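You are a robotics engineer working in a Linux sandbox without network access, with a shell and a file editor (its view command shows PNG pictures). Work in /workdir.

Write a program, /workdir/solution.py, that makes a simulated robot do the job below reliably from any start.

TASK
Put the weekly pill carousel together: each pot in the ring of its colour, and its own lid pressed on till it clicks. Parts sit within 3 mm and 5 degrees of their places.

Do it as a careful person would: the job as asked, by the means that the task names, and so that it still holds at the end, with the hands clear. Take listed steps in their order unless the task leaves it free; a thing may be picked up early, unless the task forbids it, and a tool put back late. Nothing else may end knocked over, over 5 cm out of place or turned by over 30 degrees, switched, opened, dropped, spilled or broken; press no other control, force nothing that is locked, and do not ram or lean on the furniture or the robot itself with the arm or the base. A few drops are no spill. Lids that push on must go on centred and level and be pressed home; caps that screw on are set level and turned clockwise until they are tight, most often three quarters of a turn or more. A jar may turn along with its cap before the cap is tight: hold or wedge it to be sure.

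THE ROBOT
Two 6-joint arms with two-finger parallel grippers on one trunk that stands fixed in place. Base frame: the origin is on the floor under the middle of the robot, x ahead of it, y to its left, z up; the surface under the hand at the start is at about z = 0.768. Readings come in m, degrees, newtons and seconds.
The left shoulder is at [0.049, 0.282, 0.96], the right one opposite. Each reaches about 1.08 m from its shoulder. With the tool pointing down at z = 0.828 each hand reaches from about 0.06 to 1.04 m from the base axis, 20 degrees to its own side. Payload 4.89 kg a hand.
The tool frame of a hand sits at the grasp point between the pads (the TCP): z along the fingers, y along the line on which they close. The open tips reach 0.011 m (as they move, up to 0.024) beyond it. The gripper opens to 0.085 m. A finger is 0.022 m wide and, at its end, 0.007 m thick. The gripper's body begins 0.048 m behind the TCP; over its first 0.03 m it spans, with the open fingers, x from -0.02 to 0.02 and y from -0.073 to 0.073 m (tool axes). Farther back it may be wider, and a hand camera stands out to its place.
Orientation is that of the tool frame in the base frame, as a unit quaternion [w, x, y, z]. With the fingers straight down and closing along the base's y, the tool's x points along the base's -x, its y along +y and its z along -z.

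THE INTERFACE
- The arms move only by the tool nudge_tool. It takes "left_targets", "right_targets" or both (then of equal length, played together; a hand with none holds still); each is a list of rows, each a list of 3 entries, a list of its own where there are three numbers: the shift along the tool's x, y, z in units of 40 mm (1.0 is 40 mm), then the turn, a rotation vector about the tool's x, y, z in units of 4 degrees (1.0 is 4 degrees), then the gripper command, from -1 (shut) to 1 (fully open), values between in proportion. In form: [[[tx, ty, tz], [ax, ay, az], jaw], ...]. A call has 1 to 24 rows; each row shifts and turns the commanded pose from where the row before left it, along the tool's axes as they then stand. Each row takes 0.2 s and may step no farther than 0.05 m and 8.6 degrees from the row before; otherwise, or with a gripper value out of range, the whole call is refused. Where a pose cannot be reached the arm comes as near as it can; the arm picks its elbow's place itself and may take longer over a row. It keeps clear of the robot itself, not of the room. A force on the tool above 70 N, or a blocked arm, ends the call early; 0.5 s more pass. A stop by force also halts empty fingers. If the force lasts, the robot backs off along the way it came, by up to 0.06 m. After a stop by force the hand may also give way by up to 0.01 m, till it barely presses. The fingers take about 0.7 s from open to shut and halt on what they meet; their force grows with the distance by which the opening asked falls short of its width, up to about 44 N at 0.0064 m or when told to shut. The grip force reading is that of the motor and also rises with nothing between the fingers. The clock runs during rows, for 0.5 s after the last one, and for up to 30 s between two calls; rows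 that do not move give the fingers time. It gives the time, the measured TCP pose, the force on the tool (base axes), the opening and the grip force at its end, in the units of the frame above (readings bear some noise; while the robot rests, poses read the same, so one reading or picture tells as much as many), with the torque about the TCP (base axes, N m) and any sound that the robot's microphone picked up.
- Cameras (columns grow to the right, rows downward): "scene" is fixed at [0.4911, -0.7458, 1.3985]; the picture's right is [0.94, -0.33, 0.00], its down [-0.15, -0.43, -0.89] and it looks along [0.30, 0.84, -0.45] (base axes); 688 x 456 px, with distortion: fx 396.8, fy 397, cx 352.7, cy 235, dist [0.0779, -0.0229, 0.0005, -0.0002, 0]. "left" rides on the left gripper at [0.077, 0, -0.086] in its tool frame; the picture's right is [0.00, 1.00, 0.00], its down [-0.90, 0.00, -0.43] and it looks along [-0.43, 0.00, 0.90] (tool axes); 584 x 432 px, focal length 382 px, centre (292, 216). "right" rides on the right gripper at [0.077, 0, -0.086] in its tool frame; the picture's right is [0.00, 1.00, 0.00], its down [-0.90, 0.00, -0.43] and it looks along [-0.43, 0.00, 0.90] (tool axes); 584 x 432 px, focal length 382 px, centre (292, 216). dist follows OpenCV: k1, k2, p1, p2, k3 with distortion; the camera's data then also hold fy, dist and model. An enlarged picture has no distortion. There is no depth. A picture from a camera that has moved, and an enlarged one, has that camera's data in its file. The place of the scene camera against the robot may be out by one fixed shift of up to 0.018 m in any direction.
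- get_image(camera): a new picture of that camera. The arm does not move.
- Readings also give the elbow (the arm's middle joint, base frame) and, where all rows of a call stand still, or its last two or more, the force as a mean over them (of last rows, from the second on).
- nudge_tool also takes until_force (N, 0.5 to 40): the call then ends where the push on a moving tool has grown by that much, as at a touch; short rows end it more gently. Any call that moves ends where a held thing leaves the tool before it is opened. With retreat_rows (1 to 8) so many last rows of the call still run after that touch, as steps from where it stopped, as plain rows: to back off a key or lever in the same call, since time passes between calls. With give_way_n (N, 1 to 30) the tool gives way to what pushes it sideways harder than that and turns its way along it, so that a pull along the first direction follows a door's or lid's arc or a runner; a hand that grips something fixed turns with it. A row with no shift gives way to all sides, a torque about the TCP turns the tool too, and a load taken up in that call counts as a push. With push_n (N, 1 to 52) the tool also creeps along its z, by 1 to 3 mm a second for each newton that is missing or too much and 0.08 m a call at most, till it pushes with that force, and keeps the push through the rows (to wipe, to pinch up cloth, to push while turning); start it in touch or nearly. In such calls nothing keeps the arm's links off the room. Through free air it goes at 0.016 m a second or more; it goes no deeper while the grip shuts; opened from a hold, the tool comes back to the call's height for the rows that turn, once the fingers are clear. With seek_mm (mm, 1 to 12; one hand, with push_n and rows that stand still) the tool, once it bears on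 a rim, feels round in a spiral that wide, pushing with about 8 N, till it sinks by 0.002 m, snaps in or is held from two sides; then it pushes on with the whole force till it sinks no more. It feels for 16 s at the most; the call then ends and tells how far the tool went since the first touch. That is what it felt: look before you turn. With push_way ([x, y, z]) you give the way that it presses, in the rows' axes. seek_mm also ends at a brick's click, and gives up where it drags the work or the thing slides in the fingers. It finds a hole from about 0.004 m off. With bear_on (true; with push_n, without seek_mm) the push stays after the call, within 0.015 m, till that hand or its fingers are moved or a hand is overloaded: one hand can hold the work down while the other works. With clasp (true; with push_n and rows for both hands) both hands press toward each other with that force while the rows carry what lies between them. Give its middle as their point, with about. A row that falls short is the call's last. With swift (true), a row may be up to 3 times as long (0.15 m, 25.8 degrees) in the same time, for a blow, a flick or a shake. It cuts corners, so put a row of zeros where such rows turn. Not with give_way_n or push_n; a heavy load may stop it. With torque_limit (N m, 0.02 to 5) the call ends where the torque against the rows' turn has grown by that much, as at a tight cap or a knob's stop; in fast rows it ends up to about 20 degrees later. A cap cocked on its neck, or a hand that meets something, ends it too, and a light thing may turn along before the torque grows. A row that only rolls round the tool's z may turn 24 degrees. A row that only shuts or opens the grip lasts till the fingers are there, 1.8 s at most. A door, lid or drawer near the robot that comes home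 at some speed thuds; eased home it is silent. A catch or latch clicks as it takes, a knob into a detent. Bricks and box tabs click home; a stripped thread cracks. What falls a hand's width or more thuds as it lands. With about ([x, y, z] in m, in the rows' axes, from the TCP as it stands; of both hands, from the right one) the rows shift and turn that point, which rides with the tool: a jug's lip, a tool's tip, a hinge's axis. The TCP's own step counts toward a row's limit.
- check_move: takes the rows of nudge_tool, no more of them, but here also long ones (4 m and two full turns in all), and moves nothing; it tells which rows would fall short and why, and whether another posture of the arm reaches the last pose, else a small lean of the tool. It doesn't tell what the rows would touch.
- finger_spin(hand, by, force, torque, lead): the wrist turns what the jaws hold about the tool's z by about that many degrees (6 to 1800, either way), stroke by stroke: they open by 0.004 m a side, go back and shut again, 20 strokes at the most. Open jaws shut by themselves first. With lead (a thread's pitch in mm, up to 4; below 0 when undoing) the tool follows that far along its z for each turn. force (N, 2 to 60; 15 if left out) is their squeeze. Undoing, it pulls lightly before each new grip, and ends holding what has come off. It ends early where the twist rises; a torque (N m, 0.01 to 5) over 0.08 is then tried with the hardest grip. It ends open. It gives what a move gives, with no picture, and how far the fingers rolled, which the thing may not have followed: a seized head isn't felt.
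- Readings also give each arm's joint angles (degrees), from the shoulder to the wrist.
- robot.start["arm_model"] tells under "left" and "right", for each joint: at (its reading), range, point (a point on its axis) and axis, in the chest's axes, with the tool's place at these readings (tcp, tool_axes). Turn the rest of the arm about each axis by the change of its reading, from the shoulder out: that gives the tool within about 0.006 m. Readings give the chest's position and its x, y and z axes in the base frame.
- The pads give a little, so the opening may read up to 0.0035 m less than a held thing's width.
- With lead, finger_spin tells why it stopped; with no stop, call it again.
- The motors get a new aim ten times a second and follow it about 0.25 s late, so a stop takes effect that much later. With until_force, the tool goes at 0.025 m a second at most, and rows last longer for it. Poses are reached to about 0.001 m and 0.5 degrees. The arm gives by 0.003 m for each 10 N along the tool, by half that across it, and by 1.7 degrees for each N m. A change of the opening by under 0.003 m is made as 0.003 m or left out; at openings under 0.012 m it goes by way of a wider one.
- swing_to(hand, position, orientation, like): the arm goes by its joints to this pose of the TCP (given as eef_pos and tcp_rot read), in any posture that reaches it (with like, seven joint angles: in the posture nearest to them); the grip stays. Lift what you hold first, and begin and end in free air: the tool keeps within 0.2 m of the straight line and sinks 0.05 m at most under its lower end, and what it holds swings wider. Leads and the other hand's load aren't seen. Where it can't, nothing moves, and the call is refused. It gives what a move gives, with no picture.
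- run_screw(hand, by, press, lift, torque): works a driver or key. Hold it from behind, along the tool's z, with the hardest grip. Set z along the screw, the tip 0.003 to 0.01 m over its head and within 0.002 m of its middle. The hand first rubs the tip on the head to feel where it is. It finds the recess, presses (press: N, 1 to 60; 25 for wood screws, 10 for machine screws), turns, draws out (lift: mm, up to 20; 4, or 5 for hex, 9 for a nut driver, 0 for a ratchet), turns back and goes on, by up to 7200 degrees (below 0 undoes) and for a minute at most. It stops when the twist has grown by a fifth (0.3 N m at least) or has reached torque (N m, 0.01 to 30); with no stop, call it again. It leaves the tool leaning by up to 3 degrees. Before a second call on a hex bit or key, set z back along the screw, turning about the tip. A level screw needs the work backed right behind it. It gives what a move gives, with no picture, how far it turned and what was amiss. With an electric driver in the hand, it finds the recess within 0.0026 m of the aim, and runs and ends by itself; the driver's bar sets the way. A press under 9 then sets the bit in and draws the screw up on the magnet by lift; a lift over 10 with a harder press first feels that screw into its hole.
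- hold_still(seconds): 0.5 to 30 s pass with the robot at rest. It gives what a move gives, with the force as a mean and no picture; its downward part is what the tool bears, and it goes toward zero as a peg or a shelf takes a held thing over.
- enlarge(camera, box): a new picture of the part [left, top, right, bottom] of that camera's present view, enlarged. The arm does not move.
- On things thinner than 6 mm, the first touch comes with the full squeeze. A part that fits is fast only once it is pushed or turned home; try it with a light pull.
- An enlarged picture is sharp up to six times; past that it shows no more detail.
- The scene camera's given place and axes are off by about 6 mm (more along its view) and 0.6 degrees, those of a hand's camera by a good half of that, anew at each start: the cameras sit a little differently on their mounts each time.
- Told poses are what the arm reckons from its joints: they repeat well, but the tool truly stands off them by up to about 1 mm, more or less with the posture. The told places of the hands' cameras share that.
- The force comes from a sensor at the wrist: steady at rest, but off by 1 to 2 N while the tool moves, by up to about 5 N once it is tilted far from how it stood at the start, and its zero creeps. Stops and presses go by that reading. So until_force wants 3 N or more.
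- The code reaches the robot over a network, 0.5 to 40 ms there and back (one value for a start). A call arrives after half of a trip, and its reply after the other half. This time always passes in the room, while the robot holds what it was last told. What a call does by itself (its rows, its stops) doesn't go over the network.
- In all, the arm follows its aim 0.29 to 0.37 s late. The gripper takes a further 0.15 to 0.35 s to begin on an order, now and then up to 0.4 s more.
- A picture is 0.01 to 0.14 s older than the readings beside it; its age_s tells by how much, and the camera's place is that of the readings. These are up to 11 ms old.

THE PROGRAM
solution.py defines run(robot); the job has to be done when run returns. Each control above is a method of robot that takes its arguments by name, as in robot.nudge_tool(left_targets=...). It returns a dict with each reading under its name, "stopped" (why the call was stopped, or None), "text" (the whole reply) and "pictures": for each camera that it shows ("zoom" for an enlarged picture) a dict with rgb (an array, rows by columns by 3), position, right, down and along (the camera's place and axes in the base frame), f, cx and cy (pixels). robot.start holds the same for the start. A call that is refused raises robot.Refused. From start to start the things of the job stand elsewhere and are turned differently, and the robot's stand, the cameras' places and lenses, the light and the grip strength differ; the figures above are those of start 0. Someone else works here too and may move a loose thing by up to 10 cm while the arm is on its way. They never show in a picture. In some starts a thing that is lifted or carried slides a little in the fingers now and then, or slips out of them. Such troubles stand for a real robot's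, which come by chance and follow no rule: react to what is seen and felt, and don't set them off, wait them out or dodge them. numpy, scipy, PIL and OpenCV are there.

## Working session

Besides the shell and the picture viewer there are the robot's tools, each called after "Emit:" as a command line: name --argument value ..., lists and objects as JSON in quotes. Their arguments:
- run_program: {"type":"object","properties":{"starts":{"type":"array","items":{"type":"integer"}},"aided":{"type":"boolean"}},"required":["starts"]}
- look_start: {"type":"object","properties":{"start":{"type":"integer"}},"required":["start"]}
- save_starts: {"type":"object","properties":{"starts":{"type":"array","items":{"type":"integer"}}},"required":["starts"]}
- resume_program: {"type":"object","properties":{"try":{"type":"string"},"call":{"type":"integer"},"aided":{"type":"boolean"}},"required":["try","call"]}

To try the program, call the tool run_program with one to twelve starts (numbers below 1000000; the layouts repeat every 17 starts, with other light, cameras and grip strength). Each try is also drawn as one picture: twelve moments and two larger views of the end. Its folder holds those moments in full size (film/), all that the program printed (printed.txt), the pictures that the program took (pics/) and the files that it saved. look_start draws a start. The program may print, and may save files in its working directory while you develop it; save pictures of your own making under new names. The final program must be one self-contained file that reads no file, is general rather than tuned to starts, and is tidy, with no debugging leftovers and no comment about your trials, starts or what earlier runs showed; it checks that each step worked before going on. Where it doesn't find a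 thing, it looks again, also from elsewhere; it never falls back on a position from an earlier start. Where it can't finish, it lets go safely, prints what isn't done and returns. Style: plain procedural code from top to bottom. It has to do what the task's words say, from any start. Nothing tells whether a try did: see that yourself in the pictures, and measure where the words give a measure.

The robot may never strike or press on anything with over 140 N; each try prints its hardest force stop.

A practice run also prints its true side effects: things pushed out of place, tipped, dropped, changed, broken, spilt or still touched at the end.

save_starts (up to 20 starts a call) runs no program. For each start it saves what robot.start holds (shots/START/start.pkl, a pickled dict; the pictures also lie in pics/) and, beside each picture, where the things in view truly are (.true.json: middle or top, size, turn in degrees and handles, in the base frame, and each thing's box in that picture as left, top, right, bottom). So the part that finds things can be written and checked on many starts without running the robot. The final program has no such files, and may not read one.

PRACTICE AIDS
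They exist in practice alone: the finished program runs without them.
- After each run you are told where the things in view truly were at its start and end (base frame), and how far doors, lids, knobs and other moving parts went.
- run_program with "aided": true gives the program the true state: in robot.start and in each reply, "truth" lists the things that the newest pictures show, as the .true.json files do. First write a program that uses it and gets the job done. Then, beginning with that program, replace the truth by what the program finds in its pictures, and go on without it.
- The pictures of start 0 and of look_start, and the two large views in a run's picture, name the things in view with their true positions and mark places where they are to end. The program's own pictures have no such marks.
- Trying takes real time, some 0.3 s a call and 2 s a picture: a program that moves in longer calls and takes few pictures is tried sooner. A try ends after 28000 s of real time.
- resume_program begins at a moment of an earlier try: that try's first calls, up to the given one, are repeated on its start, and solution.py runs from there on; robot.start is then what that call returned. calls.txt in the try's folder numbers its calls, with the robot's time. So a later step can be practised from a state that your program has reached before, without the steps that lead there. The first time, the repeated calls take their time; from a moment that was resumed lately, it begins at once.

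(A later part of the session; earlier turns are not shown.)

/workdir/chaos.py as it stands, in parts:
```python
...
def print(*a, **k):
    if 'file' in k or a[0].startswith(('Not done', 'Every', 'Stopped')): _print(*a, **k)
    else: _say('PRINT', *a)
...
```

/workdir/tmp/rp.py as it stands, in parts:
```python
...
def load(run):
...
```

View /workdir/runs/017_start220/film.png

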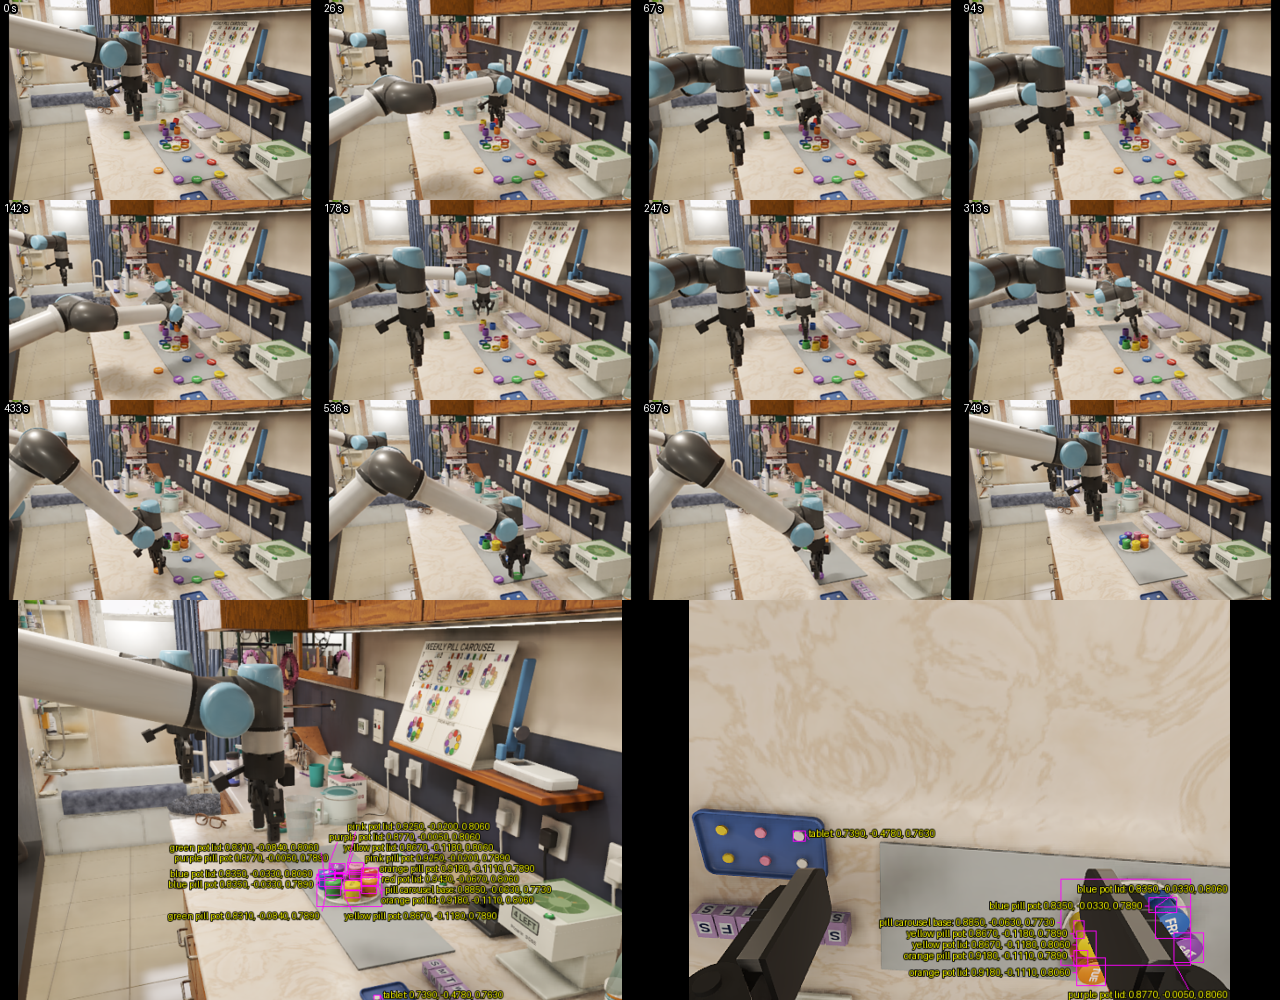

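View /workdir/start0/pics/000_right.png

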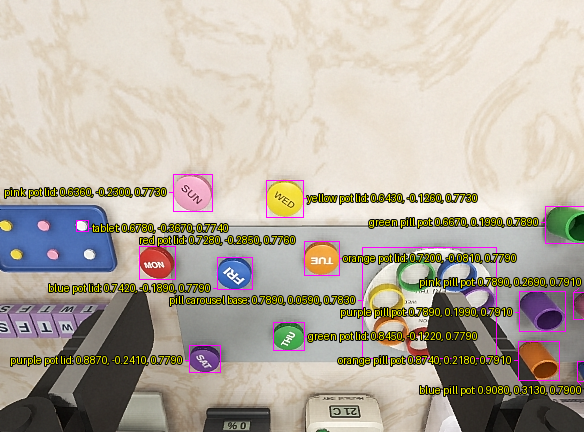

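```bash
cd /workdir && find runs -name '*zoom*.png' | head -20; ls tmp | head -100; ls shots | head; python3 -c "
import json,glob
f=sorted(glob.glob('shots/*/pics/*right.true.json')+glob.glob('shots/*/*right.true.json'))[0]
d=json.load(open(f)); print(f); print(json.dumps(d)[:2500])"; cat runs/016_start2*/printed.txt runs/017_start2*/printed.txt | sort | uniq -c
```

```text
runs/002_start7/pics/001_zoom.png
runs/002_start7/pics/006_zoom.png
runs/002_start7/pics/002_zoom.png
runs/003_start9/pics/109_zoom.png
runs/003_start9/pics/105_zoom.png
runs/003_start9/pics/100_zoom.png
runs/003_start9/pics/095_zoom.png
a.png
a.py
b.png
bias.py
col.py
core_v3.py
core_v4.py
core_v5.py
core_v6.py
drift.py
drops.py
edit.py
entry.py
geo.py
geo2.py
he.py
m210.png
moved.py
o.png
parts.py
plan.py
rev.py
round.py
route.py
rp.py
sc0.png
sc1.png
sc2.png
seats.py
side.py
story.py
things.py
v.py
0
1
10
11
12
13
14
15
16
2
shots/0/pics/000_right.true.json
{"time_s": 0.0, "things": [{"name": "pill carousel base", "centre": [0.789, 0.059, 0.783], "size": [0.168, 0.168, 0.02], "yaw": -90.0, "tilt": 0, "foot_top_z": [0.773, 0.793], "box": [362, 247, 496, 358]}, {"name": "red pill pot", "centre": [0.719, 0.269, 0.791], "size": [0.036, 0.036, 0.036], "yaw": -90.0, "tilt": 0, "foot_top_z": [0.773, 0.809]}, {"name": "orange pill pot", "centre": [0.874, 0.218, 0.791], "size": [0.036, 0.036, 0.036], "yaw": 174.0, "tilt": 0, "foot_top_z": [0.773, 0.809], "box": [518, 341, 559, 380]}, {"name": "yellow pill pot", "centre": [0.88, 0.379, 0.791], "size": [0.036, 0.036, 0.036], "yaw": 105.0, "tilt": 0, "foot_top_z": [0.773, 0.809]}, {"name": "green pill pot", "centre": [0.667, 0.199, 0.789], "size": [0.036, 0.036, 0.036], "yaw": -3.0, "tilt": 14, "foot_top_z": [0.767, 0.811], "box": [545, 206, 584, 243]}, {"name":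 "blue pill pot", "centre": [0.908, 0.313, 0.79], "size": [0.036, 0.036, 0.036], "yaw": -38.0, "tilt": 17, "foot_top_z": [0.765, 0.814], "box": [577, 361, 584, 381]}, {"name": "purple pill pot", "centre": [0.789, 0.199, 0.791], "size": [0.036, 0.036, 0.036], "yaw": -90.0, "tilt": 0, "foot_top_z": [0.773, 0.809], "box": [519, 291, 565, 331]}, {"name": "pink pill pot", "centre": [0.789, 0.269, 0.791], "size": [0.036, 0.036, 0.036], "yaw": -90.0, "tilt": 0, "foot_top_z": [0.773, 0.809], "box": [573, 292, 584, 319]}, {"name": "red pot lid", "centre": [0.728, -0.285, 0.776], "size": [0.042, 0.042, 0.01], "yaw": 100.0, "tilt": 10, "foot_top_z": [0.767, 0.786], "box": [139, 246, 175, 279]}, {"name": "orange pot lid", "centre": [0.72, -0.081, 0.779], "size": [0.042, 0.042, 0.01], "yaw": -90.0, "tilt": 0, "foot_top_z": [0.773, 0.784], "box": [304, 241, 339, 275]}, {"name": "yellow pot lid", "centre": [0.643, -0.126, 0.773], "size": [0.042, 0.042, 0.01], "yaw": 53.0, "tilt": 0, "foot_top_z": [0.767, 0.778], "box": [266, 180, 303, 217]}, {"name": "green pot lid", "centre": [0.845, -0.122, 0.779], "size": [0.042, 0.042, 0.01], "yaw": 151.0, "tilt": 0, "foot_top_z": [0.773, 0.784], "box": [273, 322, 304, 350]}, {"name": "blue pot lid", "centre": [0.742, -0.189, 0.779], "size": [0.042, 0.042, 0.01], "yaw": -135.0, "tilt": 0, "foot_top_z": [0.773, 0.784], "box": [217, 257, 252, 289]}, {"name": "purple pot lid", "centre": [0.887, -0.241, 0.779], "size": [0.042, 0.042, 0.01], "yaw": 26.0, "tilt": 0, "foot_top_z": [0.773, 0.784], "box": [189, 345, 220, 372]}, {"name": "pink pot lid", "centre": [0.636, -0.23, 0.773], "size": [0.042,
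     17 Every pot is in its ring and every lid has clicked on.
      1 orange lid: stopped in row 10 (right hand): the held thing left the tool; the commanded pose is now the measured one
      1 orange pot: it cannot be put there as it is held
      1 orange pot: it is not to be seen where it was
      1 pink lid: stopped in row 12 (left hand): the held thing left the tool; the commanded pose is now the measured one
      1 red lid: it is not to be seen where it was
      1 red pot: it is not to be seen where it was
```

```bash
cd /workdir && python3 -c "
import cv2,glob,numpy as np
fs=['runs/002_start7/pics/001_zoom.png','runs/002_start7/pics/002_zoom.png','runs/002_start7/pics/006_zoom.png']
ims=[cv2.imread(f) for f in fs]
print([i.shape for i in ims])
ims=[cv2.resize(i,(int(i.shape[1]*600/i.shape[0]),600)) for i in ims]
cv2.imwrite('tmp/card.png',np.hstack(ims))
"
```

```text
[(452, 688, 3), (452, 688, 3), (432, 584, 3)]
```

View /workdir/tmp/card.png

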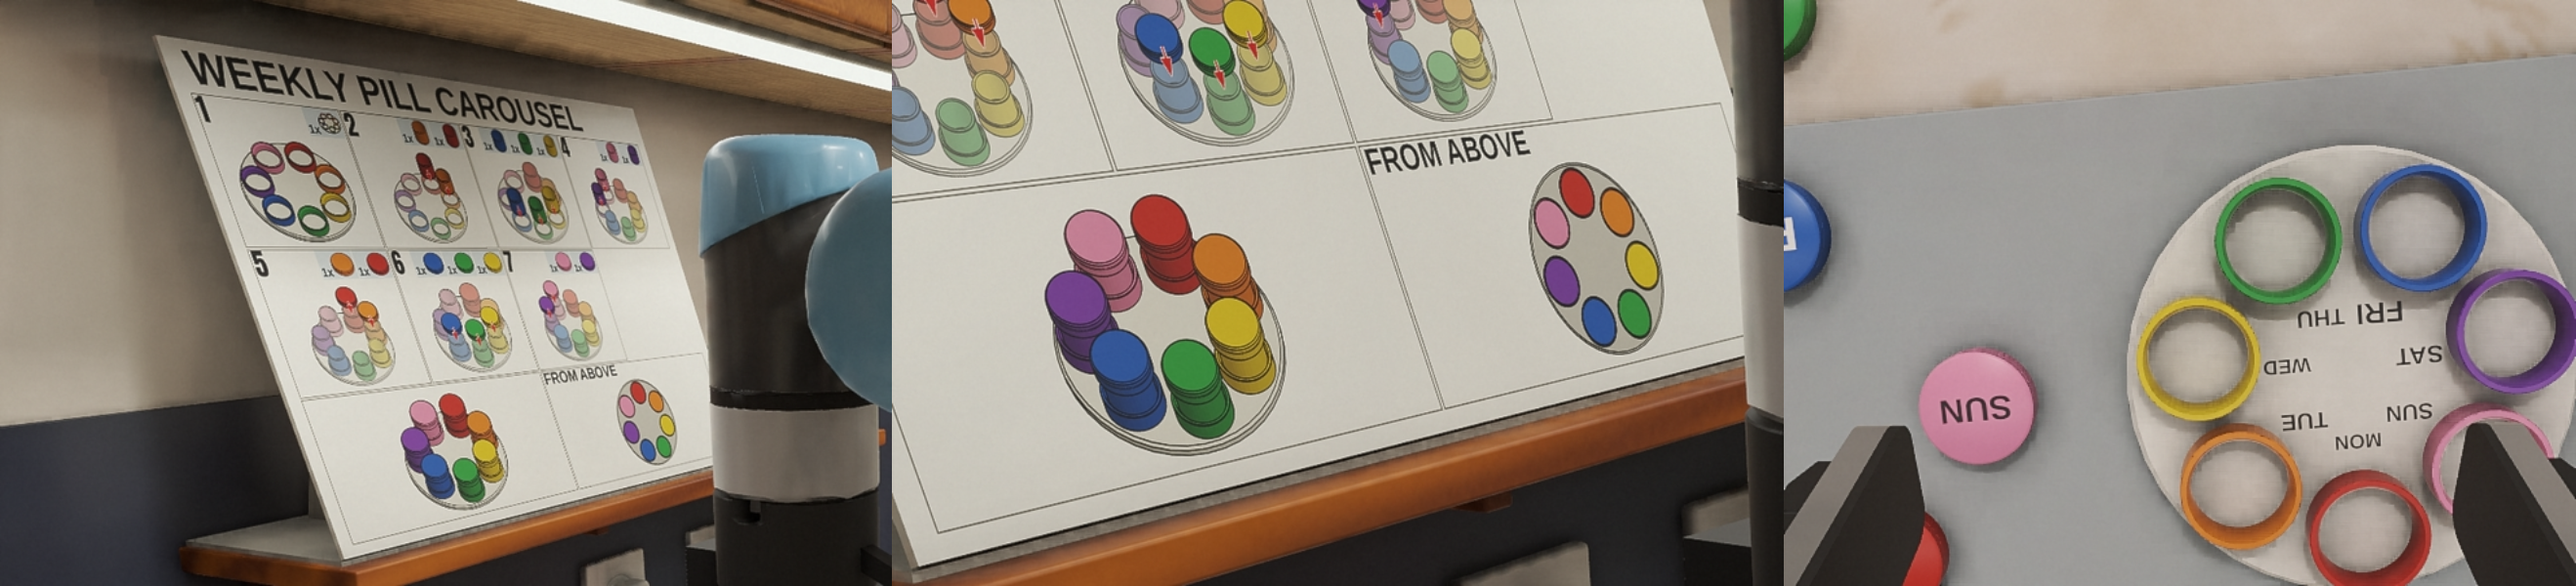

